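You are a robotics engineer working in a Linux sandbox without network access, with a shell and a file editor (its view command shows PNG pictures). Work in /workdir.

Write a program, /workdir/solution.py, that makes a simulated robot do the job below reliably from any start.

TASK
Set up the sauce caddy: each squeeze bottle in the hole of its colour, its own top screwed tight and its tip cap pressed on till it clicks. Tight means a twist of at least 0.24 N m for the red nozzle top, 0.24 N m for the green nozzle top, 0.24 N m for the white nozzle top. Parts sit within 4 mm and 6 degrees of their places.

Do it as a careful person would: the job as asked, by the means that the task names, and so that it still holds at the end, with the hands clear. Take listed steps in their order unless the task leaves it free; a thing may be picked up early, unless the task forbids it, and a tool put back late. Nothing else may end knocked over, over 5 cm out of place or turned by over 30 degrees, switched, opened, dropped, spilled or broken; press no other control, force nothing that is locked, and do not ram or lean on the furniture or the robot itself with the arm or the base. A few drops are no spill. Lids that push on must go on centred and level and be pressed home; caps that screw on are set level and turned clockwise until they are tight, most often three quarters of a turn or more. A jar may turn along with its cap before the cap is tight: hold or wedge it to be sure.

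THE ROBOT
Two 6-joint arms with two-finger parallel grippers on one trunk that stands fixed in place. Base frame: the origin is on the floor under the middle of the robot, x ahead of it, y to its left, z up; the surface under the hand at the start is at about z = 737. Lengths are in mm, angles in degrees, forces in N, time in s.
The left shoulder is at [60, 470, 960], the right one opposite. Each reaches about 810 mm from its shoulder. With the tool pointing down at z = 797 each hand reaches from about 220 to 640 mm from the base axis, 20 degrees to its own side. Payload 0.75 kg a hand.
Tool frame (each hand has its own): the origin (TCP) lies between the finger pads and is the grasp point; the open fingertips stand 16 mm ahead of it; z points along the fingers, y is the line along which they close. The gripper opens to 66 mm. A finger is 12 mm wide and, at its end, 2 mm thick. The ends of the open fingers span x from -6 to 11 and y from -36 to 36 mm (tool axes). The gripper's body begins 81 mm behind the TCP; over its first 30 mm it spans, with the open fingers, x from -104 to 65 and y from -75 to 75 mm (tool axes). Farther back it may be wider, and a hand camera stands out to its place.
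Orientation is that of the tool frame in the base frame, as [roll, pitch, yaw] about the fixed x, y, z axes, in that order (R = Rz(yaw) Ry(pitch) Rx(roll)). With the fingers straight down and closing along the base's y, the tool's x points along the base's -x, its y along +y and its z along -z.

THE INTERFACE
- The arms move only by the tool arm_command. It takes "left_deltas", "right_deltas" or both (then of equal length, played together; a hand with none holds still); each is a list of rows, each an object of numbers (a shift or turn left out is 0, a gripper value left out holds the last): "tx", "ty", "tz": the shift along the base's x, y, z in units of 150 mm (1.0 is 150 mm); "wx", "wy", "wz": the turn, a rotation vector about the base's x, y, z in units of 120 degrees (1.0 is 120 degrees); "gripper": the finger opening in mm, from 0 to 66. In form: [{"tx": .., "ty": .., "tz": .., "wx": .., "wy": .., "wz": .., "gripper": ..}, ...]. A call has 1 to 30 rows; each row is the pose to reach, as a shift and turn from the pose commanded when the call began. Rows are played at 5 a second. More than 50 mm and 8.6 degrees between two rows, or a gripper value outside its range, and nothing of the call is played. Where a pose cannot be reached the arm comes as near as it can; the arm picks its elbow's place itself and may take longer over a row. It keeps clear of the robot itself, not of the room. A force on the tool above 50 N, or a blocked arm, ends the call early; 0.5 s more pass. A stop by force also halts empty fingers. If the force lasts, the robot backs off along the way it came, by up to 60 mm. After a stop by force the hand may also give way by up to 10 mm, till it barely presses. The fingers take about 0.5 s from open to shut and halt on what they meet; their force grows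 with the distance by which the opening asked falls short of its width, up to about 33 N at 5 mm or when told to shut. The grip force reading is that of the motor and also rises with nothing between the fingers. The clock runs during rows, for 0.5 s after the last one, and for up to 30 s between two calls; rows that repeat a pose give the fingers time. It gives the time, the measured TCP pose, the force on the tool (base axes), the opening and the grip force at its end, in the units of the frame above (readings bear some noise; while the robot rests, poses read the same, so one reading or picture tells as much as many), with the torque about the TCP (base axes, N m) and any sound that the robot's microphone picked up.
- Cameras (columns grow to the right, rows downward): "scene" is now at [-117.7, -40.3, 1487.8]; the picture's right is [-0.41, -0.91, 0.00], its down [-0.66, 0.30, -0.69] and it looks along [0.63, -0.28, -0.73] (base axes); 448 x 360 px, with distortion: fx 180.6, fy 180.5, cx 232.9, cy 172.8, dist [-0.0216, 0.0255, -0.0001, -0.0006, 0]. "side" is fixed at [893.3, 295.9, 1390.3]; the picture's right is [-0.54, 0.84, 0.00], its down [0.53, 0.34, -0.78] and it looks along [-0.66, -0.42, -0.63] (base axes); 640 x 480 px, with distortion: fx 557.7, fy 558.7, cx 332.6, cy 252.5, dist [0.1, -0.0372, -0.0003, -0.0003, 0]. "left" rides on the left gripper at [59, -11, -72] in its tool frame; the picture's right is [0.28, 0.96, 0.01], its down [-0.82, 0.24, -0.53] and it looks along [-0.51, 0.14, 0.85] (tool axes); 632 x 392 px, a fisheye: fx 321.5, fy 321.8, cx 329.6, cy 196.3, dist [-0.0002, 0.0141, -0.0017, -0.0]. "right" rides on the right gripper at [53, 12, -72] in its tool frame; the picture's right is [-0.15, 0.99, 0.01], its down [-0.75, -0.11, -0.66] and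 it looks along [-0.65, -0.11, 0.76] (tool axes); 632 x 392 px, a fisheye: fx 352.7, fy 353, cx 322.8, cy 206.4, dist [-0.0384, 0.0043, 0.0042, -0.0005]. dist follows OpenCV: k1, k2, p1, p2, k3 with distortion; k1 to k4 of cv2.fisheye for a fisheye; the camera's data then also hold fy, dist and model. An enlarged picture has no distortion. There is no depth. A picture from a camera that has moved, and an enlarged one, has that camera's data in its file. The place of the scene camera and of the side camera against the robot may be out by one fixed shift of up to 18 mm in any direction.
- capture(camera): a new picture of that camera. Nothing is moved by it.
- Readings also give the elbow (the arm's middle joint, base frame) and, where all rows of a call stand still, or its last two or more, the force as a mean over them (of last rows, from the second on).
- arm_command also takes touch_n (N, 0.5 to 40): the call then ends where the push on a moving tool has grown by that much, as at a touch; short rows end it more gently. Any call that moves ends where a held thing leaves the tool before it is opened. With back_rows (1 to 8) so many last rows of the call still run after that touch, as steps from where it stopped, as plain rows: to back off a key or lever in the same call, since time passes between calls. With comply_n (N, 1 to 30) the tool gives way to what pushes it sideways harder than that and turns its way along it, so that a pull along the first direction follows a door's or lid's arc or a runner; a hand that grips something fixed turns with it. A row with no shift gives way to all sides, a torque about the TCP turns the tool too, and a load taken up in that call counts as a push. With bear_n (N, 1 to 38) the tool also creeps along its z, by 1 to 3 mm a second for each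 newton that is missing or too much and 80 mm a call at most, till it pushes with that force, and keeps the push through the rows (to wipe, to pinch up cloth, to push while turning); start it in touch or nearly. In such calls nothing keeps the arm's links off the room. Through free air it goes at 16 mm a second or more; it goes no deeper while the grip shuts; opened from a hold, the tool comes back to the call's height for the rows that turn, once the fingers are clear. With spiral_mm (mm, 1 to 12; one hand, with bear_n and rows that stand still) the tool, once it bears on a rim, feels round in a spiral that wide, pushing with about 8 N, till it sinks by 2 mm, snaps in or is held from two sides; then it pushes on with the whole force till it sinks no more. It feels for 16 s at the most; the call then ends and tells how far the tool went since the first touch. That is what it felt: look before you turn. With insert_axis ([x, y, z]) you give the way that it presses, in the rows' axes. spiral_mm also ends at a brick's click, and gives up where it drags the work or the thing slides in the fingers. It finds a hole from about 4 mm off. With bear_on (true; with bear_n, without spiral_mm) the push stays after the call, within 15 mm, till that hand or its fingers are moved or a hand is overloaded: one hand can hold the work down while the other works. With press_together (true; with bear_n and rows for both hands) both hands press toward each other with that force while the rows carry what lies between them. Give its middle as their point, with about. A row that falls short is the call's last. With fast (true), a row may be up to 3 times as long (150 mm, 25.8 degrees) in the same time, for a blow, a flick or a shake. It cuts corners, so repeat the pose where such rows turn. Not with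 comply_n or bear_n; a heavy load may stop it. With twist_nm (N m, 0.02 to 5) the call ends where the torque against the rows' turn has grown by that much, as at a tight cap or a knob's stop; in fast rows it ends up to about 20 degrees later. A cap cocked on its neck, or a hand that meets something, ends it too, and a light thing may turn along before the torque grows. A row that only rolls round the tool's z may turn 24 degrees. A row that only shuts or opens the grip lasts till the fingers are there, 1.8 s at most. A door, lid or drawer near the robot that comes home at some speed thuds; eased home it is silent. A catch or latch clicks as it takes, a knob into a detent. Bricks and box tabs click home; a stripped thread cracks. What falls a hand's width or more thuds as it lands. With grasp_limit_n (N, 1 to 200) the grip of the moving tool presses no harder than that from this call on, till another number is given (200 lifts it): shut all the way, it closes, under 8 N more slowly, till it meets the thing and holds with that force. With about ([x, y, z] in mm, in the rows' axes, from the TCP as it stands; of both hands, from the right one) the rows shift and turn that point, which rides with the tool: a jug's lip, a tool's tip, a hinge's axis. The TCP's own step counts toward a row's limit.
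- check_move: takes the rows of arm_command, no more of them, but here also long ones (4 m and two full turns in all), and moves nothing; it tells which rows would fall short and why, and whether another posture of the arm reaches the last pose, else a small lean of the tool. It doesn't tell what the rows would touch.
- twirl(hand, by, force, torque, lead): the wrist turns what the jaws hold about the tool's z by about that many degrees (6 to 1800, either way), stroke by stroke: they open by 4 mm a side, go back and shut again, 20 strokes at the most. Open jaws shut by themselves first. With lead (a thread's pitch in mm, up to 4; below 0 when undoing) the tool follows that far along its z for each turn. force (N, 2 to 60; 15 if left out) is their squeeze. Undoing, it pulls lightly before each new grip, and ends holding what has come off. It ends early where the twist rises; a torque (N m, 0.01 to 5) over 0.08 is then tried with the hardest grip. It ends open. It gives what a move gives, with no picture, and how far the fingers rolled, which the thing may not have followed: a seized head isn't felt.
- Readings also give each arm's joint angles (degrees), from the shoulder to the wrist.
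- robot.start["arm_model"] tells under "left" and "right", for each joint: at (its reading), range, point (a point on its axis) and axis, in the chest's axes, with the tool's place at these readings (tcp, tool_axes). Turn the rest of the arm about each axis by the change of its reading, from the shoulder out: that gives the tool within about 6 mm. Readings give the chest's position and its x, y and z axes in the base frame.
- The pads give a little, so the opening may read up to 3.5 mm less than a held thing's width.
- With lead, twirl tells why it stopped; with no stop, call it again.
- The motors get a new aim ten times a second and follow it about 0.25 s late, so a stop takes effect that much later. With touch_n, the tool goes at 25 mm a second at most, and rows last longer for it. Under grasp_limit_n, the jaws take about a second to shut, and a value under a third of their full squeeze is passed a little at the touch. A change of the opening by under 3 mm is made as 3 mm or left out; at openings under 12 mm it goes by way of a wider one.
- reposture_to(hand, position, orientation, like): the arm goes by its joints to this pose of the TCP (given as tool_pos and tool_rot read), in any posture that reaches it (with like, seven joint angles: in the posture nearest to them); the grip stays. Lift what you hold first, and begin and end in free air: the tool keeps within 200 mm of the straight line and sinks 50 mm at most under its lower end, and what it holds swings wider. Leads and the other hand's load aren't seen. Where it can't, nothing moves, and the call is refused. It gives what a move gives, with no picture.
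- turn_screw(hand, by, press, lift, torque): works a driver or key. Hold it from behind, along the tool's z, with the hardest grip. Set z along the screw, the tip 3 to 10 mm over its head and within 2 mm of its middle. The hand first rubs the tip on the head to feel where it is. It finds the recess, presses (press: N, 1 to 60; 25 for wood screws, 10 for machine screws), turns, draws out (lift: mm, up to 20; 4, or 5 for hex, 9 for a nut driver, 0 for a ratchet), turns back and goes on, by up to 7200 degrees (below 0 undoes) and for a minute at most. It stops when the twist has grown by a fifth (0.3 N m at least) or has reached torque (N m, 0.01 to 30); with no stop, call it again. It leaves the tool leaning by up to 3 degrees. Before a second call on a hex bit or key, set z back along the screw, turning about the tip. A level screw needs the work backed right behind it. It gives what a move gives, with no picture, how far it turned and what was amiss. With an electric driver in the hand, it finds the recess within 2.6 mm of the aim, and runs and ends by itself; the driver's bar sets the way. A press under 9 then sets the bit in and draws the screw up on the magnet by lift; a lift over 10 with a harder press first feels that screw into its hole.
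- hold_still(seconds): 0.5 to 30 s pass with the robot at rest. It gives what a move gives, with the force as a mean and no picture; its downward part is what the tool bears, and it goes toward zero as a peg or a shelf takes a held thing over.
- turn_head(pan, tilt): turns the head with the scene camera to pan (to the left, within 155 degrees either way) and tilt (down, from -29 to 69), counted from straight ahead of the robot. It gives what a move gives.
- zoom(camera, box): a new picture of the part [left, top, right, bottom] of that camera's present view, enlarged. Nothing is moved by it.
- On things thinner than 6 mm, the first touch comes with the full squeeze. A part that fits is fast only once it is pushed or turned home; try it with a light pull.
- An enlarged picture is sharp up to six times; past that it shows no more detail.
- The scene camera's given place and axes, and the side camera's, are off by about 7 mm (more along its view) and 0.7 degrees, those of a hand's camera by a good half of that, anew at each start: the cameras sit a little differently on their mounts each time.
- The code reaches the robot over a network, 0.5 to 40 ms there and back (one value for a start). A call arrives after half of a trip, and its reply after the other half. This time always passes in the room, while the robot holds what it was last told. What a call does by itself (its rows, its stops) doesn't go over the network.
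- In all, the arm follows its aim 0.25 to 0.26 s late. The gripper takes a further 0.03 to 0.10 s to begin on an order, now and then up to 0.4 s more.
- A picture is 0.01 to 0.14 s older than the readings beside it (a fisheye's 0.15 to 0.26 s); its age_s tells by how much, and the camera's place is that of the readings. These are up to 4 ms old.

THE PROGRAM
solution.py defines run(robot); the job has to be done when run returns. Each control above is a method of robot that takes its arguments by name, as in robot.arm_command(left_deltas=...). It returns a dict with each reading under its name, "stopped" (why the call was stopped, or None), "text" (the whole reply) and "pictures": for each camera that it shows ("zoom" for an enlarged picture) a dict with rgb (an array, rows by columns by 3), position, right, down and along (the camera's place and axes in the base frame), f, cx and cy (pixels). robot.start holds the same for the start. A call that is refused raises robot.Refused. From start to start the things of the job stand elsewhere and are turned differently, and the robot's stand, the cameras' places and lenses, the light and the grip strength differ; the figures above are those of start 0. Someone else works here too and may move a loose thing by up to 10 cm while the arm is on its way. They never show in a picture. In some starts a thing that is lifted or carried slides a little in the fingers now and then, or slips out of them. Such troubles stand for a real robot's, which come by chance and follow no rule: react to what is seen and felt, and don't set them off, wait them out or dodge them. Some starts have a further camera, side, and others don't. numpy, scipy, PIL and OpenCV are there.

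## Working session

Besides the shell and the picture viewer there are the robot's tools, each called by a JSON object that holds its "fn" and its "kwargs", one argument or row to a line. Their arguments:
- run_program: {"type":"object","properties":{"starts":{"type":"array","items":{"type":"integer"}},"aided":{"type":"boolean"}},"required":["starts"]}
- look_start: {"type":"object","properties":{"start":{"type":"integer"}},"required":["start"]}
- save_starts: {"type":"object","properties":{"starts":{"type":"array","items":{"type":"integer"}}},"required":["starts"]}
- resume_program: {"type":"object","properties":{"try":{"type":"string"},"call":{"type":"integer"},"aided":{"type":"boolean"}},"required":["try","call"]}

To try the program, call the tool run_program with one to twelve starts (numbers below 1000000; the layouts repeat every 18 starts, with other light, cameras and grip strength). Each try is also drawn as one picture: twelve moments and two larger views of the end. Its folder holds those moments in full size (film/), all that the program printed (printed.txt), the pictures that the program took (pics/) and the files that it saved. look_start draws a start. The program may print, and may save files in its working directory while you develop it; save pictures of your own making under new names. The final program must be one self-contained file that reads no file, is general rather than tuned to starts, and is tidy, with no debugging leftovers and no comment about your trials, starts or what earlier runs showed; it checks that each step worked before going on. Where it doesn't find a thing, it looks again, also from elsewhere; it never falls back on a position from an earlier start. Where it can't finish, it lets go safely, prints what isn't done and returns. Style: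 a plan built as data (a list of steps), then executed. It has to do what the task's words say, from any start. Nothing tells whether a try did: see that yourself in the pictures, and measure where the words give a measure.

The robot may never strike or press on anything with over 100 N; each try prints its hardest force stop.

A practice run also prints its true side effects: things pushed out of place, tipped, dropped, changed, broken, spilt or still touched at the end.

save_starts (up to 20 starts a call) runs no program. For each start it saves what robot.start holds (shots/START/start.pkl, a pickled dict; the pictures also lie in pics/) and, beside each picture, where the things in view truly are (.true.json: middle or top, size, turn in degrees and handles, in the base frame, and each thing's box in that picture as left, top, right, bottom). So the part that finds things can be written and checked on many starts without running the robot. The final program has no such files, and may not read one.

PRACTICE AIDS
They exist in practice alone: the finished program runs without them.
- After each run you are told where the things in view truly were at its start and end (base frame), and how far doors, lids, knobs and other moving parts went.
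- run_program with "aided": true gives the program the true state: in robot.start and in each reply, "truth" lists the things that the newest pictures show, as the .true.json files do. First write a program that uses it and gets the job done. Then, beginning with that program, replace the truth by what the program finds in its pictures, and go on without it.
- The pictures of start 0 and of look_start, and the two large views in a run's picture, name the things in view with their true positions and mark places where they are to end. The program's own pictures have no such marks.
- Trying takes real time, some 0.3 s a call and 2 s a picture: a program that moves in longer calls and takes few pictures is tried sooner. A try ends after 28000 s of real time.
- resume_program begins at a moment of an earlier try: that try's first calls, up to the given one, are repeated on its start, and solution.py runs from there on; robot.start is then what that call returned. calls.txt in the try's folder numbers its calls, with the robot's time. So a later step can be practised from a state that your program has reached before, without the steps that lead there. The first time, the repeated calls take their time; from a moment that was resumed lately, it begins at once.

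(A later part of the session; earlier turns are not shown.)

```bash
cd /workdir && cat dev/src/70_plan.py dev/src/75_survey.py
```

```text
# ---------------------------------------------------------------- room to move

def skin(low, high, spacing):
    """Points all over the surface of a box."""
    grid = np.array(list(product(*[np.linspace(a, b, int((b - a) / spacing) + 2) for a, b in zip(low, high)])))
    return grid[((grid == low) | (grid == high)).any(1)]


def bent(q, side):
    """A posture with its wrist well off the straight position, to one side."""
    return np.r_[q[:4], math.copysign(max(abs(q[4]), 17.9), side), q[5]]


class Planner(Rig):
    """Finds postures and ways that keep the arms clear of everything."""
    STAND = [((-260, -620, 0), (186, 620, 838), False), ((-270, -40, 830), (-190, 40, 1500), True),
             ((-30, 380, 830), (150, 560, 1010), True), ((-30, -560, 830), (150, -380, 1010), True)]
    BODY_POINTS, FOREARM_POINTS = np.vstack([skin(*box, 30) for box in Arm.BODY]), skin(*Arm.FOREARM, 45)
    FINGER_POINTS = np.linspace(Fingers.CORNERS[:-1], Fingers.CORNERS[1:], 3).reshape(-1, 3)

    def __init__(self, robot):
        super().__init__(robot)
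        self.furniture = [Solid(Pose(), (140, -900, 0), (1000, 900, TABLE_HEIGHT + 165))]
        self.chance, self.whim = np.random.default_rng(0), 0.0  # the whim varies the choices after a failure
        self.caution = 0.0  # more room round the things, for plans that are made in advance
        self.home = {arm: arm.postures(Pose([300, 430 * arm.sign, 1130], pointing(-10 * arm.sign, 0)))[0]
                     for arm in self.arms}

    def carried(self, thing, item):
        return thing is item or thing.parent is item or (isinstance(thing.parent, Thing)
                                                         and self.carried(thing.parent, item))

    @contextmanager
    def cautious(self):
        self.caution = 3.5
        try:
            yield
        finally:
            self.caution = 0.0

    def held(self, arm):
        return next((thing for thing in self.things if thing.parent is arm), None)

    def idle(self):
        return [arm for arm in self.arms if not self.held(arm)]

    def arm_solids(self, arm, q, opening):
        solids, tool = arm.bulk(q, self.caution), arm.tool(q)
        for i, side in product(range(3), ([1, 1, 1], [1, -1, 1])):
            corners = (np.vstack(Fingers.CORNERS[i:i + 2]) + Y * opening / 2) * side
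            solids.append(Solid(tool, corners.min(0), corners.max(0)))
        return solids

    def obstacles(self, arm, without=()):
        """All that the arm could run into, but for some things (with what they carry) or the other arm."""
        solids = [Solid(Pose(), *solid, pad=self.caution) for solid in self.STAND] + self.furniture
        for thing in self.things:
            if thing.known and not any(self.carried(thing, item) for item in (arm, *without)):
                pad = self.caution + 3 * (thing.parent is self.floor and not thing.inspected and thing.shape is not CADDY)
                solids += [Solid(self.pose(thing), *solid, pad=pad) for solid in thing.shape.solids]
        for other in self.arms:
            if other is not arm and other not in without:
                solids += self.arm_solids(other, self.posture(other), other.opening)
        return solids

    def load(self, arm):
        """Points on what the hand holds, in its own frame."""
        return np.vstack([np.zeros((0, 3))] + [(self.pose(arm).inv @ self.pose(thing))(thing.shape.hull)
                                               for thing in self.things if thing.known and self.carried(thing, arm)])

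    def room(self, arm, postures, solids, opening=None, load=()):
        """For each posture, how near the arm and its load come to any of the solids."""
        finger = self.FINGER_POINTS + Y * (arm.opening if opening is None else opening) / 2
        hand = np.vstack([self.BODY_POINTS, finger, finger * [1, -1, 1], np.reshape(load, (-1, 3))])
        _, fore, tool = arm.links(np.atleast_2d(postures))
        points = np.concatenate([local @ R.transpose(0, 2, 1) + p[:, None]
                                 for local, (p, R) in ((hand, tool), (self.FOREARM_POINTS, fore))], 1)
        least = np.full(len(points), 60.0)
        for solid in solids:
            near = solid.distance(tool[0] - 90 * tool[1][..., 2]) < 330
            near |= solid.distance(fore[0] + 150 * fore[1][..., 2]) < 230
            if near.any():
                least[near] = np.minimum(least[near], solid.distance(points[near]).min(1))
        return least

    def options(self, arm, pose, margin=6.0):
        """The usable postures for a pose, each with a measure of how awkward it is."""
        return [(q, max(0, 22 - abs(q[4])) + max(0, abs(q[3]) - 60) / 8 + max(0, abs(q[5]) - 100) / 15
                 + max(0, 42 - q[2]) / 2)
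                for q in arm.postures(pose, margin) if abs(q[3]) < 110 and abs(q[4]) > 10]

    def sweep(self, arm, start, goal):
        """Postures from one to another. While the wrist passes its straight position, the other joints rest."""
        stops, path = [start, goal], []
        if start[4] * goal[4] < 0:
            straight = start + (goal - start) * start[4] / (start[4] - goal[4])
            stops[1:1] = [bent(straight, q[4]) for q in stops]
        for a, b in zip(stops, stops[1:]):
            path += list(np.linspace(a, b, math.ceil(np.abs((b - a) / [2.5, 2.5, 3.5, 6, 6, 7]).max()) + 1)[1:])
        return path

    def route(self, arm, goal, wanted=30.0):
        """Postures on a way to the goal that keeps `wanted` clear, or as nearly as its ends allow."""
        start, solids, load = self.posture(arm), self.obstacles(arm), self.load(arm)
        ends = self.room(arm, [start, goal], solids, load=load)
        low, high = np.min([start, goal, arm.LOW + 15], 0), np.max([start, goal, arm.HIGH - 15], 0)
        rise = np.array([0, -1, 0, 0, 1, 0])
        ways = [[start + a * rise, goal + b * rise]
                for a, b in sorted(product((0, 7, 15, 25), repeat=2), key=sum)]
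        ways += [[start + a * rise, self.home[arm], goal + b * rise] for a, b in product((0, 10, 25), repeat=2)]
        ways += [[q + self.chance.normal(size=6) * [10, 8, 12, 10, 15, 15] + 12 * rise for q in (start, goal)]
                 for _ in range(60)]
        best = -math.inf, None
        for vias in ways:
            path = [start]
            for q in [bent(via, via[4]) for via in np.clip(vias, low, high)] + [goal]:
                path += self.sweep(arm, path[-1], q)
            tcp = arm.links(path)[2][0]
            needed = np.minimum(wanted, np.minimum(*[end - 3 + 0.15 * np.linalg.norm(tcp - tcp[i], axis=1)
                                                     for end, i in zip(ends, (0, -1))]))
            spare = ((self.room(arm, path, solids, load=load) - needed) / np.maximum(needed, 6)).min()
            best = max(best, (spare, path), key=lambda item: item[0])
            if spare >= 0:
                break
        if best[0] < -0.5:
            raise Trouble(f"the {arm.side} arm finds no clear way")
        return best[1]

    def travel(self, arm, goal):
        for i, (_, piece) in enumerate(groupby(self.route(arm, goal), lambda q: q[4] > 0)):
            piece = [q for q in piece if abs(q[4]) > 10]
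            if i:
                self.swivel(arm, piece[0])
            if piece and (self.follow(arm, piece)["stopped"] or np.abs(self.posture(arm) - piece[-1]).max() > 20):
                raise Trouble(f"the {arm.side} arm was held up on its way")
        if norm(self.pose(arm).p - arm.tool(goal).p) > 5:
            self.follow(arm, [goal])

    def parked(self, arm):
        return np.abs(self.posture(arm) - self.home[arm]).max() < 10

    def park(self, arm):
        if not self.parked(arm):
            self.travel(arm, self.home[arm])

    def make_room(self, arm):
        """Parks the other arm unless it holds something."""
        if not self.held(self.other(arm)):
            self.park(self.other(arm))

    def choose(self, arm, candidates, solids, opening, least=3.0, load=(), near=None):
        """Of (cost, poses in a row) the cheapest that can be passed with room to spare: (cost, postures) or None."""
        ranked = []
        for cost, poses in candidates:
            for q, awkward in self.options(arm, poses[0]):
                detour = 0 if near is None else np.abs(q - near).sum() / 25
                ranked.append((cost + awkward + detour + self.whim * self.chance.random(), q, poses))
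        best = None
        for cost, q, poses in sorted(ranked, key=lambda item: item[0]):
            if best and cost >= best[0]:
                break
            row = [q]
            for pose in poses[1:]:
                row.append(arm.nearest(pose, row[-1], 5))
                if row[-1] is None or np.abs(row[-1] - row[-2]).max() > 50:
                    break
            else:
                between = np.linspace(row[:-1] or row, row[1:] or row, 4).reshape(-1, 6)
                room = self.room(arm, between, solids, opening, load).min()
                cost += max(0, least + 12 - room) * 1.5 + sum(max(0, 42 - q[2]) / 2 for q in row[1:2])
                if room >= least and (not best or cost < best[0]):
                    best = cost, row
        return best


# ---------------------------------------------------------------- keeping track of the things

Kit = namedtuple("Kit", "bottle top cap")
HOLE_DEPTH = CADDY.PLATE - CADDY.FLOOR
LIKELY, SURE = 0.22, 0.45  # merits of a find
# heights on its base: where a part meets it, where it rests and where it is home; how near it must be set
Joint = namedtuple("Joint", "mouth rest home slack")
JOINTS = {TOP: Joint(132.0, 125.5, 119.5, 0.8), CAP: Joint(47.0, 37.2, 35.7, 0.5)}


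class Surveyor(Planner):
    """Finds the things, first from afar and then from near."""

    def __init__(self, robot):
        super().__init__(robot)
        self.board, self.caddy, self.holes, self.missed = None, Thing("caddy", CADDY), {}, set()
        self.kits = {colour: Kit(Thing(f"{colour} bottle", BOTTLE, colour), Thing(f"{colour} top", TOP, colour),
                                 Thing(f"{colour} cap", CAP, colour)) for colour in COLOURS}
        self.things = [self.caddy] + [thing for things in zip(*self.kits.values()) for thing in things]

    def middle(self, thing):
        return self.pose(thing)(thing.shape.middle)

    def nearest_arm(self, point):
        return min(self.arms, key=lambda arm: norm(point - arm.shoulder))

    def hole(self, bottle):
        return self.pose(self.caddy) @ Pose(self.holes[bottle.colour])

    def in_hole(self, bottle, height):
        """Whether a bottle stands in its hole with its foot at most that high over the plate."""
        pose = self.hole(bottle).inv @ self.pose(bottle)
        return norm(pose.p[:2]) < 5 and angle(pose.axis, Z) < 6 and pose.p[2] < height

    def stowed(self, bottle):
        return bottle.known and not isinstance(bottle.parent, Arm) and self.in_hole(bottle, 5 - HOLE_DEPTH)

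    def panorama(self, pan=0.0, tilt=52.0):
        self.call("turn_head", pan=pan, tilt=tilt)
        self.head = View(self.robot.capture(camera="scene")["pictures"]["scene"])
        points = np.array(list(product((320, 570), (-390, 0, 390), [self.pose(self.floor).p[2] + 20])))
        return View.stitched([self.picture(None, point, 0.25 * norm(point - self.head.eye)) for point in points])

    def survey(self, pan=0.0):
        """Looks at everything with the scene camera, and seeks afresh what has left its place."""
        view = self.panorama(pan)
        if self.board is None:
            self.furnish(view)
        while self.missed:
            self.missed.pop().known = False
        for thing in self.things:
            if not thing.fastened and not (thing.known and self.confirm(view, thing)):
                self.seek(view, thing, SURE if thing.known or thing.losses > 1 else LIKELY)
        self.furnish(view)

    def furnish(self, view):
        """Sets up the table, the board and the space behind it, where the leaflet may stand."""
        view.pose, floor = self.camera(view.arm), self.pose(self.floor)
        board = find_board(view, floor.p[2]) or self.board
        if board is None:
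            raise Trouble("the board is not in sight")
        self.board = board = floor @ Pose((floor.inv(board.p)) * [1, 1, 0], rz(heading(board.R[:, 0])))
        self.furniture = [Solid(board, (-2000, -230, -100), (2000, 1000, -BOARD[2] - 5)),
                          Solid(board, (-BOARD[0], -BOARD[1], -50), (*BOARD[:2], -5))]
        back = board @ Pose([0, BOARD[1] + 20, -BOARD[2]], axis_turn(1, 2, -20))
        walls = [Solid(back, (x, 0, 0), (x + 70, 200, 300)) for x in range(-350, 350, 70)]
        self.furniture += [wall for wall in walls
                           if all(wall.distance(self.middle(thing)) > 20 for thing in self.things if thing.known)]

    def confirm(self, view, thing, **options):
        """Whether a wide picture shows a thing where it should be."""
        view.pose = self.camera(view.arm)
        part = view.part(self.middle(thing), self.figure(thing).reach + 40)
        self.unsettle(thing, [1, 1, 0.1], [0.1, 0.1, 0.5])
        fit = part and self.check(part, thing, **options)
        if fit and not view.arm:
            thing.clarity = fit.score * (fit.score > SURE)
        return fit

    def spot(self, view, thing, pose):
        """How well a wide picture shows a thing at a pose; None if it would be mostly hidden there."""
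        shape, covers = self.figure(thing), self.covers(thing, view.arm)
        part, contour = view.part(pose(shape.middle), shape.reach + 20), shape.contour(pose, view.eye)
        if part and part.shows(part.trace(contour, covers)[1]).sum() > np.clip(0.6 * len(contour.points), 45, 130):
            return locate(part, shape, thing.colour, pose, np.diag([9, 9, 9, 2, 2, 2]), covers).score

    def watch(self):
        """Makes sure with the scene camera that nothing has been moved."""
        views, gone = [], []
        for thing in self.things:
            if thing.clarity and thing.parent in (self.floor, self.caddy) and self.caddy not in gone:
                hull = self.pose(thing)(thing.shape.hull)
                views += [view for view in views if view.shows(view.project(hull), 10).all()][:1] \
                    or [self.picture(None, self.middle(thing), 240)]
                if (self.spot(views[-1], thing, self.pose(thing)) or 1) < 0.7 * thing.clarity:
                    gone.append(thing)
        if gone:
            self.lose(*gone)

    def travel(self, arm, goal):
        super().travel(arm, goal)
        self.watch()

    def seats(self, part):
        """Where else than on the board a part may be, as (parent, pose on it)."""
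        bottle, top, _ = self.kits[part.colour]
        if part is bottle:
            return [(self.caddy, Pose(hole - HOLE_DEPTH * Z)) for hole in CADDY.HOLES if self.caddy.known]
        possible = bottle.known and (part is top or top.fastened)
        return [(bottle if part is top else top, Pose(JOINTS[part.shape].rest * Z))] * possible

    def seek(self, view, thing, least):
        """Looks for a thing all over a wide picture, and takes a find of more than the least merit; gives the merit."""
        view.pose = self.camera(view.arm)
        merit, parent, pose, spread = self.best_caddy(view) if thing is self.caddy else self.best_part(view, thing)
        if merit > least:
            pose, thing.inspected = self.pose(parent).inv @ pose, False
            self.place(thing, parent, pose, spread)
            if not self.confirm(view, thing, least=0.3, spread=4):
                self.place(thing, parent, pose, np.minimum(spread, [8, 8, 8, 20, 20, 20]))
        return merit

    def best_caddy(self, view):
        """The best find of the caddy, as (merit, parent, pose, spread)."""
        parts = [(part.shape, self.relative(part, self.caddy)) for part in self.things[1:]
                 if part.known and self.carried(part, self.caddy)]
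        fit = find_caddy(view, Joined(CADDY, parts), self.board, self.holes and self.pose(self.caddy))
        if fit.score < 0.52:
            return 0, None, None, None
        self.holes = self.holes or dict(zip(label_colours(view, fit.pose), CADDY.HOLES))
        middle = view.on_plane(view.project(fit.pose(CADDY.middle)), self.board.p[2] + CADDY.PLATE)
        pose = Pose(middle - CADDY.middle, rz(heading(fit.pose.R[:, 0])))
        return fit.score, self.floor, pose, [40, 40, 0.5, 0.1, 0.1, 4]

    def best_part(self, view, part):
        """The best find of a part, on a seat or lying about, as (merit, parent, pose, spread)."""
        finds = [(0, None, None, None)]
        for base, seat in self.seats(part):
            pose = self.pose(base) @ seat
            if view.sample(view.colour(part.colour), pose(part.shape.hull)).mean() > 0.2:
                finds.append((3 * ((self.spot(view, part, pose) or 0) - 0.42), base, pose, [1] * 6))
        others = [(other.shape, self.pose(other)) for other in self.things
                  if other.known and not self.carried(other, part) and (other.shape, part.shape) != (CADDY, BOTTLE)]
        for leans in RESTS[part.shape]:
            if max(find[0] for find in finds) < (0.5 if part.shape is BOTTLE else 0.37):
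                merit, fit = find_part(view, self.figure(part), part.colour, leans, self.board, others)
                finds += [(merit, self.floor, *self.rest_of(view, part.shape, fit.pose))] if fit else []
        return max(finds, key=lambda find: find[0])

    def rest_of(self, view, shape, seen):
        """How a part that was seen from afar lies on what is below it, and how surely."""
        R, middle = settled(shape, seen.axis), seen(shape.middle)
        for _ in range(3):
            pose = resting(shape, R, support(self.board, middle))
            middle = view.on_plane(view.project(seen(shape.middle)), pose(shape.middle)[2])
        if abs((np.abs(self.board.inv(middle)[:2]) - BOARD[:2]).max()) < 14:
            return pose, [40, 40, 5, 8, 8, 20]
        return pose, [40, 40, 0.4, 0.5, 0.5, 20]

    def face(self, arm, point, distances, headings, rolls, clear):
        """Takes an arm's camera to where it sees a point; gives whether it could."""
        ahead, candidates = heading(point - arm.shoulder), []
        for far, off, roll, tilt in product(distances, headings, rolls, range(0, 70, 10)):
            R = pointing(ahead + off, tilt, roll)
            cost = tilt / 10 + abs(off - headings[0]) / 10 + (far - distances[0]) / 20
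            candidates.append((cost, [Pose(point - R @ (arm.mount.p + far * unit([-0.4, 0, 1])), R)]))
        way = self.choose(arm, candidates, self.obstacles(arm), 66, clear, near=self.posture(arm))
        if way:
            self.travel(arm, way[1][0])
        return bool(way)

    def calibrate(self, arm):
        """Learns an arm's errors from its own fingers and from views of the caddy."""
        self.make_room(arm)
        self.grip(arm, 40)
        seen, fingers = 0, False
        for off, roll in (0, 180), (-35, -80), (35, 80), (0, 0), (-20, 130), (20, -130):
            if seen < 3 and self.face(arm, self.middle(self.caddy), (280, 340, 400), (off, off - 15, off + 15), [roll], 45):
                seen += bool(self.sight(arm, self.caddy))
                fingers = fingers or self.sight_fingers(arm)
        if seen < 2:
            self.caddy.known = False
            raise Trouble(f"the {arm.side} camera doesn't find the caddy")

    def search(self, thing):
        """Looks for a thing from above, place by place, with the hands' cameras."""
        merit = LIKELY
        for along in sorted((-300, -100, 100, 300), reverse=thing.shape is not BOTTLE):
            point = self.board([along, 0, 0])
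            arm = self.nearest_arm(point)
            self.make_room(arm)
            if self.face(arm, point, (330, 380), (0, -30, 30), (0, 180), 45):
                merit = max(merit, self.seek(self.picture(arm), thing, merit))
            if merit > SURE:
                break
        if not thing.known:
            raise Trouble(f"the {thing.name} is nowhere to be seen")

    def inspect(self, thing):
        """Finds from near how a part lies, and for a cap which of its ends is open."""
        arm = self.nearest_arm(self.middle(thing))
        self.make_room(arm)
        self.grip(arm, 66)
        if not self.face(arm, self.middle(thing), (170, 210, 260), (0, -30, 30, -60, 60), (0, 180), 25):
            raise Trouble(f"the {thing.name} is out of reach")
        view = self.picture(arm, self.middle(thing), thing.shape.reach + 15)
        pose, doubt = self.pose(thing), np.diag([16, 16, 9, 25, 25, 100])
        lying = angle(pose.axis, Z) > 45
        choices = [[rz(a + b) for b in range(0, 90, 15)] for a in range(0, 360, 90)] if lying else [None]
        fit = max((locate(view, thing.shape, thing.colour, pose, doubt, self.covers(thing, arm), turns)
                   for turns in choices), key=lambda fit: fit.score)
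        for pose, spread in self.rest_of(view, thing.shape, fit.pose), (fit.pose, [3] * 6):
            self.place(thing, self.floor, self.pose(self.floor).inv @ pose, np.minimum(spread, 5))
            if self.check(view, thing, least=max(0.47, 0.85 * fit.score)):
                thing.inspected = True
                return
        self.lose(thing)

    def find_again(self, arm, thing, shift=(1.5, 1.5, 0.5), tilt=1.0):
        """Measures a thing that should not have moved much."""
        for slack in 1, 4:
            self.unsettle(thing, np.multiply(slack, shift), slack * tilt)
            if self.sight(arm, thing):
                return
        self.lose(thing)

    def find_whole(self, arm, part, slack):
        """Measures a bottle, which may have shifted and leant, by one of its parts."""
        bottle = self.kits[part.colour].bottle
        for factor in 1, 5:
            self.unsettle(bottle, factor * slack * (1 - Z / 2), factor * slack)
            self.unsettle(part, 0.3 * (factor - 1), factor - 1)
            if self.sight(arm, part):
                return
        self.lose(part)

    def miss(self, thing):
        """Marks a thing to be sought afresh; till then its last place is kept clear."""
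        thing = self.kits[thing.colour].bottle if thing.fastened else thing
        thing.clarity, thing.losses = 0.0, thing.losses + 1
        self.missed.add(thing)

    def lose(self, *things):
        for thing in things:
            self.miss(thing)
        raise Trouble(f"the {things[0].name} is not where it should be")
```

```bash
cd /workdir && cat dev/src/80_hand.py
```

```text
# ---------------------------------------------------------------- taking and putting

# heights and tilts of the fingers on the part, the point of the tool that goes there, and the openings
Grip = namedtuple("Grip", "heights tilts point opening release widths force")
GRIPS = {BOTTLE: Grip((98, 85, 70), (40, 20, 55, 70, 82, 0), (1.5, 0, 0), 66, 62, (45.5, 56), 200),
         TOP: Grip((8,), (0, 20, 35, 60, 85), (3, 0, 10), 62, 55, (40, 48), 22),
         CAP: Grip((10,), (90, 75, 60, 45), (3.2, 0, 10), 26, 24, (10, 20), 25)}
Way = namedtuple("Way", "cost arm postures")
LIFT = 25.0
EMPTY = 4.0  # fingers that are shut farther than this hold nothing


def hold_at(shape, height, R):
    """The tool in the frame of a part that it holds."""
    return Pose(height * Z, R) @ Pose(np.negative(GRIPS[shape].point))


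def spins(pose, hold, step=10):
    """The tool poses that hold a round thing in one way, all about its axis."""
    level = pose @ Pose(R=rz(heading((X if abs(pose.axis[2]) > 0.95 else -Z) @ pose.R)))
    return [level @ Pose(R=rz(spin)) @ hold for spin in range(0, 360, step)]


def lowest_tip(tool, opening):
    tips = Fingers.CORNERS[-1] + Y * opening / 2
    return tool(np.r_[tips, tips * [1, -1, 1]])[:, 2].min()


def ground(height):
    return Solid(Pose(), (-3000, -3000, 0), (3000, 3000, height - 3))


def backed(tool, distance):
    return tool + -distance * tool.axis


def withdrawn(tool, shape):
    return backed(tool, 18 + 1.2 * shape.radius) + 12 * Z


def cheapest(ways):
    return min(filter(None, ways), key=lambda way: way[0], default=None)


class Handler(Surveyor):
    """Takes things and puts them down."""

    def hull(self, thing):
        """Points on a thing and on what it carries, in its own frame."""
        return np.vstack([(self.pose(thing).inv @ self.pose(part))(part.shape.hull)
                          for part in self.things if part.known and self.carried(part, thing)])

    def holds(self, thing, any_way=False):
        """The ways to hold a thing, as (cost, tool in the thing's frame); `any_way` adds those that can't fit it."""
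        grip, hull = GRIPS[thing.shape], self.hull(thing)
        holds = [(i + 3 * j, hold_at(thing.shape, height, pointing(0, tilt, roll)))
                 for (i, height), (j, tilt), roll in product(enumerate(grip.heights), enumerate(grip.tilts), (0, 180))]
        if any_way and thing.shape is CAP:
            holds += [(10, hold_at(CAP, 9, pointing(0, tilt, roll))) for tilt in (0, 25, 110, 135, 170) for roll in (0, 180)]
            holds += [(15, hold_at(CAP, 9, pointing(0, 90, roll))) for roll in (90, -90)]
        return [(cost, hold) for cost, hold in holds if min(Solid(hold, *box).distance(hull).min() for box in Arm.BODY) > 8]

    def reach_for(self, arm, shape, pose, hold, solids):
        """The best way to come up to a part, close on it and lift it: (cost, postures) or None."""
        opening, floor, candidates = GRIPS[shape].opening, underside(shape, pose), []
        for tool in spins(pose, hold):
            short = max(0, floor + 1.2 - lowest_tip(tool, opening))
            if short < max(0, -4 * tool.axis[2]) + 1e-6:
                tool = backed(tool, short / max(-tool.axis[2], 0.1))
                candidates.append((3 * short + 40 * abs(tool.R[2, 1]),
                                   [withdrawn(tool, shape), tool, tool + LIFT * Z]))
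        return self.choose(arm, candidates, solids + [ground(floor)], opening)

    def bring_to(self, arm, shape, hold, seat, depth, solids, near=None):
        """The best way to bring a held part over its seat, lower it and draw back: (cost, postures) or None."""
        candidates = [(40 * abs(tool.R[2, 1]), [tool + (depth + LIFT) * Z, tool, withdrawn(tool, shape)])
                      for tool in spins(seat, hold)]
        return self.choose(arm, candidates, solids, GRIPS[shape].release, near=near)

    def ways(self, arm, thing, seat=None, depth=0.0, any_way=False, more=(), without=()):
        """The ways in which an arm can take a thing and then bring it to a seat."""
        solids = self.obstacles(arm, [thing, *self.idle(), *without]) + list(more)
        for cost, hold in self.holds(thing, any_way):
            there = self.reach_for(arm, thing.shape, self.pose(thing), hold, solids)
            on = there and (self.bring_to(arm, thing.shape, hold, seat, depth, solids, there[1][1]) if seat else there)
            if on:
                yield Way(cost + there[0] + on[0], arm, there[1])

    def take(self, thing, way):
        """Closes a hand on a thing."""
        arm, grip, planned, middle = way.arm, GRIPS[thing.shape], self.pose(thing), self.middle(thing)
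        self.make_room(arm)
        self.grip(arm, grip.opening)
        self.travel(arm, way.postures[0])
        self.find_again(arm, thing)
        now, shift = self.pose(thing), self.middle(thing) - middle
        if norm(shift) > 15:
            raise Trouble(f"the {thing.name} has moved")
        goal = arm.tool(way.postures[1]).turned(swing(planned.axis, now.axis), middle) + shift
        goal = goal + max(0, underside(thing.shape, now) + 1.2 - lowest_tip(goal, grip.opening)) * Z
        self.glide(arm, backed(goal, 3), step=10)
        self.settle(arm, goal, 1.0, 1.2, 1.5)
        self.relax(arm)
        self.grip(arm, 0, grasp_limit_n=grip.force)
        self.expect_width(arm, thing)
        self.hand_over(thing, arm, 1.5, 3)
        thing.losses = 0

    def expect_width(self, arm, thing):
        least, most = GRIPS[thing.shape].widths
        if not least < arm.opening < most:
            raise Trouble(f"the {thing.name} is not rightly between the fingers")

    def check_hold(self, arm, thing):
        """Measures how a thing sits in the fingers; gives how far it has slid."""
        before = self.belief[thing]
        self.unsettle(thing, 1, 2)
        if arm.opening < EMPTY or not (self.sight(arm, thing, least=0.58) or self.find_slid(arm, thing)):
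            raise Trouble(f"the {thing.name} has slipped")
        self.expect_width(arm, thing)
        return norm(self.belief[thing].p - before.p) + angle(self.belief[thing].axis, before.axis)

    def find_slid(self, arm, thing):
        """Measures a held thing that may have slid down or swung."""
        shape, covers = self.figure(thing), self.covers(thing, arm)
        view = self.picture(arm, self.middle(thing), shape.reach + 20)

        def score(drop):
            return locate(view, shape, thing.colour, self.pose(thing) + -drop * Z, 16 * np.eye(6), covers).score

        drop = max(np.arange(0, shape.height / 2, 10), key=lambda drop: score(drop) - 0.05 * (drop > 0))
        self.belief.nudge(thing, np.r_[-drop * Z @ self.pose(arm).R, 0, 0, 0])
        for shift, tilt, least in (3, 6, 0.55), (thing.shape.size / 10, 15, 0.45):
            self.unsettle(thing, shift, tilt)
            if self.check(view, thing, least=least):
                return True
        return False

    def fetch(self, thing, arms, seat, depth=0.0, any_way=False):
        """Takes a thing and brings it over a seat; gives the arm that did it, or None if none of them can."""
        way = cheapest(way for arm in arms for way in self.ways(arm, thing, seat, depth, any_way))
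        if way:
            self.take(thing, way)
            self.lift(way.arm, thing)
            self.carry(way.arm, thing, seat, depth)
            return way.arm

    def clearance(self, thing):
        """How high a thing is over the caddy's plate or, beside the caddy, over the board."""
        over_caddy = (np.abs(self.relative(thing, self.caddy).p[:2]) < (135, 52)).all()
        return underside(thing.shape, self.relative(thing, self.floor)) - CADDY.PLATE * over_caddy

    def raise_up(self, thing):
        self.glide(thing.parent, self.pose(thing.parent) + (LIFT - min(0, self.clearance(thing))) * Z, step=12)

    def lift(self, arm, thing):
        """Raises a held thing clear of what it stood on or in."""
        for _ in range(3):
            self.raise_up(thing)
            self.check_hold(arm, thing)
            if self.clearance(thing) > LIFT / 2:
                return

    def carry(self, arm, thing, seat, depth):
        """Brings a held thing over a seat."""
        for _ in range(3):
            way = self.bring_to(arm, thing.shape, self.belief[thing].inv, seat + 2 * Z, depth, self.obstacles(arm),
                                self.posture(arm))
            if way is None:
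                break
            self.travel(arm, way[1][0])
            if self.check_hold(arm, thing) < 10:
                return
        raise Trouble(f"the {thing.name} sits badly in the fingers")

    def carrying(self, thing, place, axis):
        """The tool pose that brings a held thing's origin to a place and its axis into a direction."""
        pose = self.pose(thing)
        return self.pose(thing.parent).turned(swing(pose.axis, axis), pose.p) + (place - pose.p)

    def let_go(self, thing, parent):
        """Opens the hand and draws it back."""
        arm = thing.parent
        opening = min(66, max(GRIPS[thing.shape].release, arm.opening + 11))
        point = self.belief[thing].inv(GRIPS[thing.shape].point)
        self.hand_over(thing, parent)
        self.relax(arm, opening, grasp_limit_n=200)
        for _ in range(2):
            self.unsettle(thing, 2, 2)
            if not self.sight(arm, thing) or abs(self.relative(thing, arm)(point)[1]) < 3.3:
                break
            self.grip(arm, 0, grasp_limit_n=8)  # a light grip frees what clings to one finger
            self.grip(arm, opening, grasp_limit_n=200)
        self.glide(arm, withdrawn(self.pose(arm), thing.shape), step=12)

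    def leave(self, thing):
        """Lets go of a thing that stands or lies on the board."""
        arm, pose = thing.parent, self.pose(thing)
        self.let_go(thing, self.floor)
        pose = resting(thing.shape, settled(thing.shape, pose.axis), support(self.board, pose(thing.shape.middle)))
        self.place(thing, self.floor, self.pose(self.floor).inv @ pose, [5, 5, 0.5, 0.3, 0.3, 10])
        return arm

    def set_down(self, thing, seat, wary=True):
        """Lowers a thing that is held over a place on the board, and leaves it there."""
        arm = thing.parent
        self.glide(arm, self.carrying(thing, seat.p + 5 * Z, seat.axis), step=5)
        if wary and self.pose(thing).p[2] > seat.p[2] + 11:
            raise Trouble(f"something lies under the {thing.name}")
        self.settle(arm, self.carrying(thing, seat.p + 4 * Z, seat.axis), 4, 2, 1.5, Z, self.belief[thing].p, tries=2)
        gap = underside(thing.shape, self.pose(thing)) - underside(thing.shape, seat)
        self.glide(arm, self.pose(arm) + -(gap + 1.5) * Z, step=3)
        self.find_again(self.leave(thing), thing, 0.3, 0.2)

    def free_places(self, thing, cost):
        """Places on the board with room round them, the cheapest first."""
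        points = level_grid(self.board, BOARD[0] - 35, BOARD[1] - 35, 22).reshape(-1, 3)
        room = np.min([Solid(self.pose(other), *solid, pad=80 * (other in self.missed)).distance(points + 10 * Z)
                       for other in self.things if other.known and not self.carried(other, thing)
                       for solid in other.shape.solids], 0)
        ranked = [(cost(point) + max(0, 110 - space) / 8 + self.whim * self.chance.random(), point)
                  for point, space in zip(points, room) if space > thing.shape.radius + 22]
        return [point for total, point in sorted(ranked, key=lambda item: item[0]) if total < math.inf]

    def seat_at(self, thing, point, arm):
        """How a part is best left at a point: upright, or a cap on its side as the arm meets it now."""
        if thing.shape is not CAP:
            return Pose(point, self.board.R)
        swivel = heading(point - arm.shoulder) - heading(self.middle(thing) - arm.shoulder)
        return resting(CAP, rz(heading(self.pose(thing).axis) + swivel) @ ry(90), point)

    def takers(self, thing, without=()):
        return [arm for arm in self.arms if next(self.ways(arm, thing, any_way=True, without=without), None)]

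    def get_at(self, thing):
        """The arms that can take a thing. What lies in their way is looked at from near, and moved if need be."""
        arms = self.takers(thing)
        others = [other for other in self.things[1:] if other.known and other.parent is self.floor and other is not thing]
        for other in sorted(others, key=lambda other: norm(self.middle(other) - self.middle(thing)))[:3]:
            if not arms and self.takers(thing, [other]):
                self.inspect(other)
                if not self.takers(thing) and self.takers(other):
                    self.shift(other, self.nearest_arm(self.middle(other)))
                arms = self.takers(thing)
        if not arms:
            raise Trouble(f"neither hand can get at the {thing.name}")
        return arms

    def shift(self, thing, toward):
        """Moves a thing to a free place where an arm takes it with ease."""
        if not thing.inspected and thing.shape is not BOTTLE:
            self.inspect(thing)
        arms = self.get_at(thing)

        def cost(point):
            spans = {arm: norm((point - arm.shoulder)[:2]) for arm in self.arms}
            return abs(spans[toward] - 420) / 20 + max(0, 900 - spans[self.other(toward)]) / 15 \
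                + min((max(0, spans[arm] - 570) / 5 for arm in arms), default=0)

        for point, arm in product(self.free_places(thing, cost)[:40], arms):
            seat = self.seat_at(thing, point, arm)
            if self.fetch(thing, [arm], seat, any_way=True):
                return self.set_down(thing, seat)
        raise Trouble(f"there is no place to move the {thing.name} to")

    def put_away(self, thing):
        """Frees the hand that holds a thing."""
        arm = thing.parent
        with suppress(Trouble):
            self.check_hold(arm, thing)
        if arm.opening < EMPTY:
            self.hand_over(thing, self.floor)
            self.belief.nudge(thing, np.r_[-max(0, self.clearance(thing)) * Z, 0, 0, 0])
            return self.miss(thing)
        if underside(thing.shape, self.relative(thing, self.floor)) < 6:
            return self.leave(thing)
        self.raise_up(thing)
        for point in self.free_places(thing, lambda point: abs(norm((point - self.middle(thing))[:2]) - 80) / 8)[:60]:
            seat = self.seat_at(thing, point, arm)
            way = self.bring_to(arm, thing.shape, self.belief[thing].inv, seat + 2 * Z, 0, self.obstacles(arm),
                                self.posture(arm))
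            if way:
                self.travel(arm, way[1][0])
                return self.set_down(thing, seat, wary=False)
        raise Trouble(f"there is no place to put the {thing.name} down")
```

```bash
cd /workdir && cat dev/src/85_fit.py dev/src/90_job.py
```

```text
# ---------------------------------------------------------------- putting the parts together

PITCH, STROKE, OVERRUN = 4.0, 160.0, 45.0
BLUR = 3.5  # how far the height of a top on its bottle may be misjudged
UPRIGHT = 3.0  # the most that a bottle may lean while it is worked on
SNUG, TIGHT, FIRM = 0.12, 0.34, 0.45  # N m as read at the wrist: the first drag, the least that counts, the aim
# into a hole: the bottle's foot toward the robot, its height over the plate and its lean
ENTRY = [(-4, 6, 6), (-4, 2, 6), (-4, -2, 6), (-4, -3, 6), (-2, -3.5, 6), (0, -4, 6), (1.5, -5, 6), (3, -6, 5.5),
         (2.5, -8, 4), (1.5, -11, 2), (0, -14, 0), (0, -18, 0)]


class Fitter(Handler):
    """Sets, screws, presses and inserts."""

    def sits_on(self, thing, base, height):
        """Whether a part sits straight on its base, at most that high."""
        pose = self.relative(thing, base)
        return norm(pose.p[:2]) < 2.5 and angle(pose.axis, Z) < 10 and pose.p[2] < height

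    def set_on(self, thing, base):
        """Lowers a held top or cap onto its base and leaves it there."""
        arm, joint = thing.parent, JOINTS[thing.shape]

        def goal(height, offset=np.zeros(3)):
            return self.carrying(thing, self.pose(base)(height * Z) + offset, self.pose(base).axis)

        for attempt in range(5):
            self.glide(arm, goal(joint.mouth + 9))
            self.check_hold(arm, thing)
            if self.in_view(arm, base, self.posture(arm)) > 35:
                self.find_whole(arm, base, 0.5)
            self.settle(arm, goal(joint.mouth + 2.5), joint.slack, 1.5, 1.5, Z, self.belief[thing].p, tries=8)
            feel = [goal(joint.mouth - 3, (1 + attempt / 2) * rz(phi) @ X) for phi in range(0, 361, 60) if attempt]
            self.trace(arm, [goal(joint.mouth - 1), goal(joint.mouth - 3), *feel, goal(joint.rest - 1)])
            self.check_hold(arm, thing)
            if self.sits_on(thing, base, joint.mouth - 3):
                break
        else:
            raise Trouble(f"the {thing.name} doesn't go onto the {base.name}")
        if not self.sits_on(thing, base, joint.rest + 1):
            self.glide(arm, goal(joint.rest - 1), step=3)
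        self.let_go(thing, base)
        self.find_whole(arm, thing, 0.5)
        self.sight(arm, base)
        if not self.sits_on(thing, base, joint.mouth - 2):
            raise Trouble(f"the {thing.name} doesn't sit on the {base.name}")
        self.place(thing, base, Pose(joint.rest * Z), [0.4, 0.4, 1, 1, 1, 1])

    def from_above(self, arm, pose, hold, solids, opening, rolls):
        """A posture a little over a part, from which the hand can come down on it and roll; or None."""
        way = self.choose(arm, [(0, [tool + 30 * Z, tool]) for tool in spins(pose, hold)], solids, opening)
        if way and self.room(arm, [np.r_[q[:5], roll] for q in way[1] for roll in rolls], solids, opening).min() > 3:
            return np.r_[way[1][0][:5], rolls[0]]

    def screw_start(self, arm, pose, solids):
        rolls = 20 * arm.sign - 100 + np.linspace(0, STROKE + OVERRUN, 12)
        return self.from_above(arm, pose, Pose(15 * Z, pointing(0, 0)), solids, 60, rolls)

    def press_start(self, arm, pose, solids):
        return self.from_above(arm, pose, Pose((CAP.height + 16) * Z, pointing(0, 0)), solids, 30, [0])

    def screw(self, arm, top):
        """Turns a top clockwise, stroke by stroke, till it is down and tight."""
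        bottle, joint = top.parent, JOINTS[TOP]
        start = self.screw_start(arm, self.pose(top), self.obstacles(arm, [top]))
        if start is None:
            raise Trouble(f"the {top.name} can't be turned where it is")
        self.grip(arm, 60)
        self.travel(arm, start)
        twist = 0.0
        for _ in range(10):
            self.unsettle(top, [0.1, 0.1, 0.7], 0.3)
            self.find_whole(arm, top, 0.7)
            if twist > TIGHT or angle(self.pose(top).axis, Z) > 2 * UPRIGHT:
                break
            pose, tool = self.pose(top), self.pose(arm)
            goal = Pose(pose(16 * Z), swing(tool.axis, -self.pose(bottle).axis) @ tool.R)
            if norm(goal.p - tool.p) > 8:
                self.glide(arm, goal + Z)
            self.settle(arm, goal, 0.9, 2.5, 1.0, tries=5)
            twist = self.stroke(arm, top)
            self.roll(arm, start[5] - arm.q[5])
        self.glide(arm, self.pose(arm) + 45 * Z, step=12)
        if twist <= TIGHT or not self.sits_on(top, bottle, joint.home + BLUR):
            raise Trouble(f"the {top.name} doesn't get tight")
        self.place(top, bottle, Pose(joint.home * Z), [0.15, 0.15, 1, 0.2, 0.2, 1])
        top.fastened = True

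    def stroke(self, arm, top):
        """Grips a top, turns it in steps that shorten as it drags, and lets go; gives the greatest twist."""
        self.relax(arm)
        self.grip(arm, 0, grasp_limit_n=200)
        self.expect_width(arm, top)
        start, width, twists = arm.q[5], arm.opening, [self.roll(arm, 2, push=8)]
        while twists[-1] < FIRM and arm.q[5] - start < STROKE + (OVERRUN if twists[-1] > SNUG else -10):
            slipping = sum(twist > 2 * SNUG for twist in twists) > 14 or arm.opening < width - 1.5
            if slipping or len(twists) > 45:
                break
            twists.append(self.roll(arm, np.interp(twists[-1], [SNUG, 2 * SNUG], [5, 2], left=12)))
        height = self.belief[top].p[2] - JOINTS[TOP].home
        self.belief.nudge(top, np.r_[-min((arm.q[5] - start) * PITCH / 360, height) * Z, 0, 0, 0])
        self.grip(arm, 60)
        self.relax(arm)
        return max(twists)

    def press(self, arm, cap):
        """Presses a cap home with the shut fingertips."""
        top, joint = cap.parent, JOINTS[CAP]
        start = self.press_start(arm, self.pose(cap), self.obstacles(arm, [cap]))
        if start is None:
            raise Trouble(f"the {cap.name} can't be pressed where it is")

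        def over(gap):
            return Pose(self.pose(cap)((CAP.height + gap) * Z), arm.tool(start).R) @ Pose([-3.6, 0, -16])

        self.grip(arm, 30)
        self.travel(arm, start)
        self.find_whole(arm, top, 0.5)
        self.find_again(arm, cap, 0.3, 1)
        self.glide(arm, over(7))
        self.grip(arm, 2)
        self.settle(arm, over(2), 1, 1.5, 1.5)
        clicks = self.clicks
        self.glide(arm, over(-2))
        force = self.push(arm, 36, lambda: self.clicks > clicks)
        self.glide(arm, self.pose(arm) + 25 * Z)
        self.grip(arm, 40)
        self.find_whole(arm, top, 1)
        self.find_again(arm, cap, 1, 1)
        most = joint.rest + 0.5 if self.clicks > clicks else (joint.rest + joint.home) / 2 * (force > 30)
        if not self.sits_on(cap, top, most):
            raise Trouble(f"the {cap.name} doesn't click")
        self.place(cap, top, Pose(joint.home * Z), [0.15, 0.15, 0.3, 0.5, 0.5, 1])
        cap.fastened = True

    def push(self, arm, most, enough):
        """Pushes down harder and harder till it is enough, and eases off again; gives the last force."""
        q, rest, height = arm.q, arm.aim, arm.reading.p[2]
        last, felt = arm.tool(rest), [0.0]
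        for force in range(6, most + 22, 3):
            aim = arm.tool(rest + arm.strain(q, -force * Z))
            reply = self.command(arm, [last.gap(aim)] * 2)
            last, felt = aim, [felt[-1], reply[arm.side + "_force"][2]]
            if reply["stopped"] or enough() or np.mean(felt) > most or arm.reading.p[2] < height - 8:
                break
        if not reply["stopped"]:
            self.command(arm, [last.gap(arm.tool(rest)) * share for share in (0.5, 1, 1)])
        arm.lead = np.zeros(6)
        return np.mean(felt)

    def peer(self, arm, thing):
        """Moves a hand aside till its camera sees a thing past what it holds, and measures the thing."""
        paths = [self.line(arm, self.posture(arm), self.pose(arm) + rz(phi) @ [far, 0, up], 15)
                 for (far, up), phi in product(((85, 15), (50, 30), (10, 60)), range(0, 360, 30))]
        solids, load, planned = self.obstacles(arm), self.load(arm), self.pose(thing)
        paths = [path for path in paths if path and self.room(arm, path, solids, load=load).min() > 10]
        if paths:
            self.follow(arm, max(paths, key=lambda path: min(90, self.in_view(arm, thing, path[-1])) - 3 * len(path)))
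        if self.in_view(arm, thing, self.posture(arm)) > 30:
            self.find_again(arm, thing, [1, 1, 0.1], 0.2)
        if norm(self.pose(thing).p - planned.p) > 15:
            raise Trouble(f"the {thing.name} has moved")

    def insert(self, bottle):
        """Leans a held bottle's foot into its hole, rights it and lowers it to the bottom."""
        arm = bottle.parent
        toward = unit((arm.shoulder - self.pose(arm).p) * [1, 1, 0])

        def goal(shift, height, lean):
            return self.carrying(bottle, self.hole(bottle).p + shift * toward + height * Z,
                                 unit(Z + math.tan(math.radians(lean)) * toward))

        for _ in range(4):
            self.glide(arm, goal(0, LIFT, 0), step=10)
            self.peer(arm, self.caddy)
            self.check_hold(arm, bottle)
            self.glide(arm, goal(0, LIFT, 0), step=12)
            self.glide(arm, goal(-4, 9, 6), step=6)
            self.check_hold(arm, bottle)
            self.sight(arm, self.caddy)
            self.settle(arm, goal(*ENTRY[0]), 1.2, 2, 1.5, Z, self.belief[bottle].p, tries=3)
            self.trace(arm, [goal(*point) for point in ENTRY[1:]])
            self.check_hold(arm, bottle)
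            if self.in_hole(bottle, -5):
                break
        else:
            raise Trouble(f"the {bottle.name} doesn't go into its hole")
        self.glide(arm, goal(0, -HOLE_DEPTH - 1, 0), step=5)
        self.let_go(bottle, self.caddy)
        self.unsettle(self.caddy, [1.5, 1.5, 0], [0, 0, 0.5])
        self.find_again(arm, bottle, 1.5, 1)
        self.sight(arm, self.caddy)
        if not self.stowed(bottle):
            raise Trouble(f"the {bottle.name} doesn't stand in its hole")


# ---------------------------------------------------------------- the job

Step = namedtuple("Step", "title kit done act")
STEADYING = [(i + j, backed(hold_at(BOTTLE, height, pointing(0, tilt)), 5))
             for (i, height), (j, tilt) in product(enumerate((74, 70, 80)), enumerate((86, 81)))]
PATIENCE = 9  # failures that one bottle's steps may have


class Job(Fitter):
    """One hand steadies each bottle on the board while the other fits its top and cap; then it goes into the caddy."""

    def __init__(self, robot):
        super().__init__(robot)
        self.holder, self.worker = self.arms
        self.calibrated, self.staged, self.checked = set(), None, False

    # the first look

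    def look_round(self):
        for arm in self.arms:
            self.park(arm)
        self.survey()
        for pan in -25, 25:
            if not self.caddy.known:
                self.survey(pan)
        if not self.caddy.known:
            raise Trouble("the caddy is not in sight")

    def learn_arms(self):
        for arm in self.arms:
            if arm not in self.calibrated:
                self.calibrate(arm)
                self.calibrated.add(arm)
        self.look_round()
        tops = [self.middle(kit.top) for kit in self.kits.values() if kit.top.known]
        self.holder, self.worker = sorted(self.arms, key=lambda arm: -sum(norm(top - arm.shoulder) for top in tops))

    # the steps for one bottle

    def loose(self, kit):
        """The top and the cap as far as they are still to be fetched."""
        return [part for part, base in ((kit.top, kit.bottle), (kit.cap, kit.top)) if part.parent is not base]

    def find_parts(self, kit):
        for part in kit:
            if not part.known:
                self.search(part)

    def prepare_parts(self, kit):
        """Looks at the loose parts from near, and moves those that the working hand can't take as they lie."""
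        for part in self.loose(kit):
            if not part.inspected:
                self.inspect(part)
                if not next(self.ways(self.worker, part, without=[kit.bottle]), None):
                    self.shift(part, self.worker)

    def steadying(self, kit, pose):
        """The way for the holding hand to a bottle at a pose, if the other hand can do all its work there."""
        solids = self.obstacles(self.holder, [kit.bottle, self.worker])
        ways = [(cost, self.reach_for(self.holder, BOTTLE, pose, hold, solids)) for cost, hold in STEADYING]
        ways = sorted((Way(cost + way[0], self.holder, way[1]) for cost, way in ways if way), key=lambda way: way.cost)
        return next((way for way in ways[:3 if self.caution else 6] if self.workable(kit, pose, way.postures[1])), None)

    def workable(self, kit, pose, holding):
        """Whether the working hand can fetch, screw and press beside the holding arm's posture."""
        arm, top = self.worker, pose @ Pose(JOINTS[TOP].home * Z)
        seats = {TOP: pose @ Pose(JOINTS[TOP].rest * Z), CAP: top @ Pose(JOINTS[CAP].rest * Z)}
        more = self.arm_solids(self.holder, holding, 52) + [Solid(pose, *solid) for solid in BOTTLE.solids]
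        solids = self.obstacles(arm, [*kit, self.holder]) + more
        if self.screw_start(arm, top, solids) is None or self.press_start(arm, seats[CAP], solids) is None:
            return False
        for part in self.loose(kit):
            more += [Solid(top, *solid) for solid in TOP.solids if part is kit.cap]
            if not next(self.ways(arm, part, seats[part.shape], 10, more=more, without=[kit.bottle]), None):
                return False
        return True

    def suits(self, kit, pose):
        with self.cautious():
            return self.steadying(kit, pose)

    def work_cost(self, point):
        near, far = (norm((point - arm.shoulder)[:2]) for arm in (self.worker, self.holder))
        return math.inf if near > 535 or far > 760 else abs(near - 440) / 12 + max(0, far - 640) / 10

    def stage(self, kit):
        """Stands a bottle where both hands can work on it, and clears the holding hand's lane for that."""
        spot = min(level_grid(self.board, BOARD[0] - 45, BOARD[1] - 45, 15).reshape(-1, 3), key=self.work_cost)
        lane = spot + np.outer(np.arange(0, 240, 15), unit((self.holder.shoulder - spot) * [1, 1, 0]))
        gap = {thing: np.linalg.norm((lane - self.middle(thing))[:, :2], axis=1).min() - thing.shape.height / 2
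               for thing in self.things[1:] if thing.known and thing.parent is self.floor and thing is not kit.bottle}
        hindering = sorted((thing for thing in gap if gap[thing] < 90 or thing in kit), key=gap.get)
        while not self.try_staging(kit):
            if not hindering:
                raise Trouble(f"there is no place to work on the {kit.bottle.name}")
            thing = hindering.pop(0)
            self.shift(thing, self.holder if thing.shape is BOTTLE else self.worker)
        self.staged = kit

    def try_staging(self, kit):
        bottle, pose = kit.bottle, self.pose(kit.bottle)
        if angle(pose.axis, Z) < 3 and self.work_cost(pose.p) < 7 and self.suits(kit, pose):
            return True
        arms = self.get_at(bottle)
        for point in self.free_places(bottle, self.work_cost)[:16]:
            seat = Pose(point, self.board.R)
            if self.suits(kit, seat) and self.fetch(bottle, arms, seat):
                self.set_down(bottle, seat)
                return True
        return False

    def steadied(self, kit):
        return kit.bottle.parent is self.holder and angle(self.pose(kit.bottle).axis, Z) < UPRIGHT

    def release(self, bottle):
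        if bottle.parent is self.holder:
            self.park(self.worker)
            self.find_again(self.leave(bottle), bottle, 0.3, 0.2)

    def steady(self, kit):
        self.release(kit.bottle)
        way = self.steadying(kit, self.pose(kit.bottle))
        if way is None:
            raise Trouble(f"the {kit.bottle.name} can't be held where it stands")
        self.take(kit.bottle, way)
        self.check_hold(self.holder, kit.bottle)

    def put_on(self, part, base):
        joint = JOINTS[part.shape]
        if not self.fetch(part, [self.worker], self.pose(base) @ Pose(joint.rest * Z), joint.mouth - joint.rest):
            raise Trouble(f"there is no way to bring the {part.name} to the {base.name}")
        self.set_on(part, base)

    def stow(self, kit):
        bottle = kit.bottle
        self.release(bottle)
        seat = self.hole(bottle) @ Pose(-HOLE_DEPTH * Z)
        if not self.fetch(bottle, self.arms, seat, HOLE_DEPTH):
            self.shift(bottle, self.nearest_arm(seat.p))
            if not self.fetch(bottle, self.arms, seat, HOLE_DEPTH):
                raise Trouble(f"there is no way to bring the {bottle.name} to its hole")
        self.insert(bottle)
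        self.checked = False

    # when a step has failed, and at the end

    def clear_hands(self):
        """Puts down what is held, draws the hands back and parks them."""
        self.staged = None
        for arm in self.worker, self.holder:
            if self.held(arm):
                self.put_away(self.held(arm))
            if not self.parked(arm):
                self.grip(arm, min(66, arm.opening + 14), grasp_limit_n=200)
                path = self.line(arm, self.posture(arm), backed(self.pose(arm), 40) + 15 * Z, 12)
                if path and self.room(arm, path[-1], self.obstacles(arm)) > 10:
                    self.follow(arm, path)
            self.park(arm)

    def start_over(self):
        for thing in self.things:
            if thing in self.missed and thing.parent is self.floor:
                self.seek(self.panorama(), thing, SURE)
        self.clear_hands()
        self.look_round()
        self.checked = True


def make_plan(job):
    """All steps in their order. Each can tell whether it is done, so the plan can be taken up again anywhere."""
    def steps_for(colour):
        kit = bottle, top, cap = job.kits[colour]
        return [
            Step(f"prepare the {colour} top and cap", kit, lambda: all(part.inspected for part in job.loose(kit)),
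                 lambda: job.prepare_parts(kit)),
            Step(f"stand the {colour} bottle at a work place", kit, lambda: cap.fastened or job.staged is kit,
                 lambda: job.stage(kit)),
            Step(f"hold the {colour} bottle", kit, lambda: cap.fastened or job.steadied(kit),
                 lambda: job.steady(kit)),
            Step(f"set the {colour} top on", kit, lambda: top.parent is bottle, lambda: job.put_on(top, bottle)),
            Step(f"screw the {colour} top tight", kit, lambda: top.fastened, lambda: job.screw(job.worker, top)),
            Step(f"set the {colour} cap on", kit, lambda: cap.parent is top, lambda: job.put_on(cap, top)),
            Step(f"press the {colour} cap home", kit, lambda: cap.fastened, lambda: job.press(job.worker, cap)),
            Step(f"put the {colour} bottle into its hole", kit, lambda: job.stowed(bottle), lambda: job.stow(kit))]

    plan = [Step("learn how the arms truly stand", None, lambda: len(job.calibrated) == 2, job.learn_arms)]
    plan += [Step(f"find the {colour} parts", kit, lambda kit=kit: all(part.known for part in kit),
                  lambda kit=kit: job.find_parts(kit)) for colour, kit in job.kits.items()]
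    for colour in sorted(job.holes, key=lambda colour: abs(job.holes[colour][0])):
        plan += steps_for(colour)
    return plan + [Step("clear the hands and look the work over", None, lambda: job.checked, job.start_over)]


def attempt(job, act):
    """Runs an action; gives whether it worked."""
    try:
        act()
        return True
    except (Trouble, job.robot.Refused) as trouble:
        print("trouble:", trouble)
        return False


def execute(job, plan):
    """Does the first open step again and again. A bottle that keeps failing waits for the others."""
    failures = Counter()
    while True:
        steps = [step for step in plan if failures[step.kit] < PATIENCE and not step.done()]
        if not steps or failures[None] >= PATIENCE:
            return
        step = min(steps, key=lambda step: failures[step.kit] // 3 if step.kit else 0)
        job.whim = 3.0 * failures[step.kit]
        print(step.title)
        if not attempt(job, step.act):
            failures[step.kit] += 1
            while failures[None] < PATIENCE and not attempt(job, job.start_over):
                failures[None] += 1
                job.whim += 3.0


def run(robot):
    job = Job(robot)
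    if not any(attempt(job, job.look_round) for _ in range(3)):
        print("not done: nothing was moved, since the work was not found")
        return
    plan = make_plan(job)
    execute(job, plan)
    attempt(job, job.clear_hands)
    undone = [step.title for step in plan if not step.done()]
    print("not done: " + "; ".join(undone) if undone else "all three bottles stand in the caddy, closed and capped")
```

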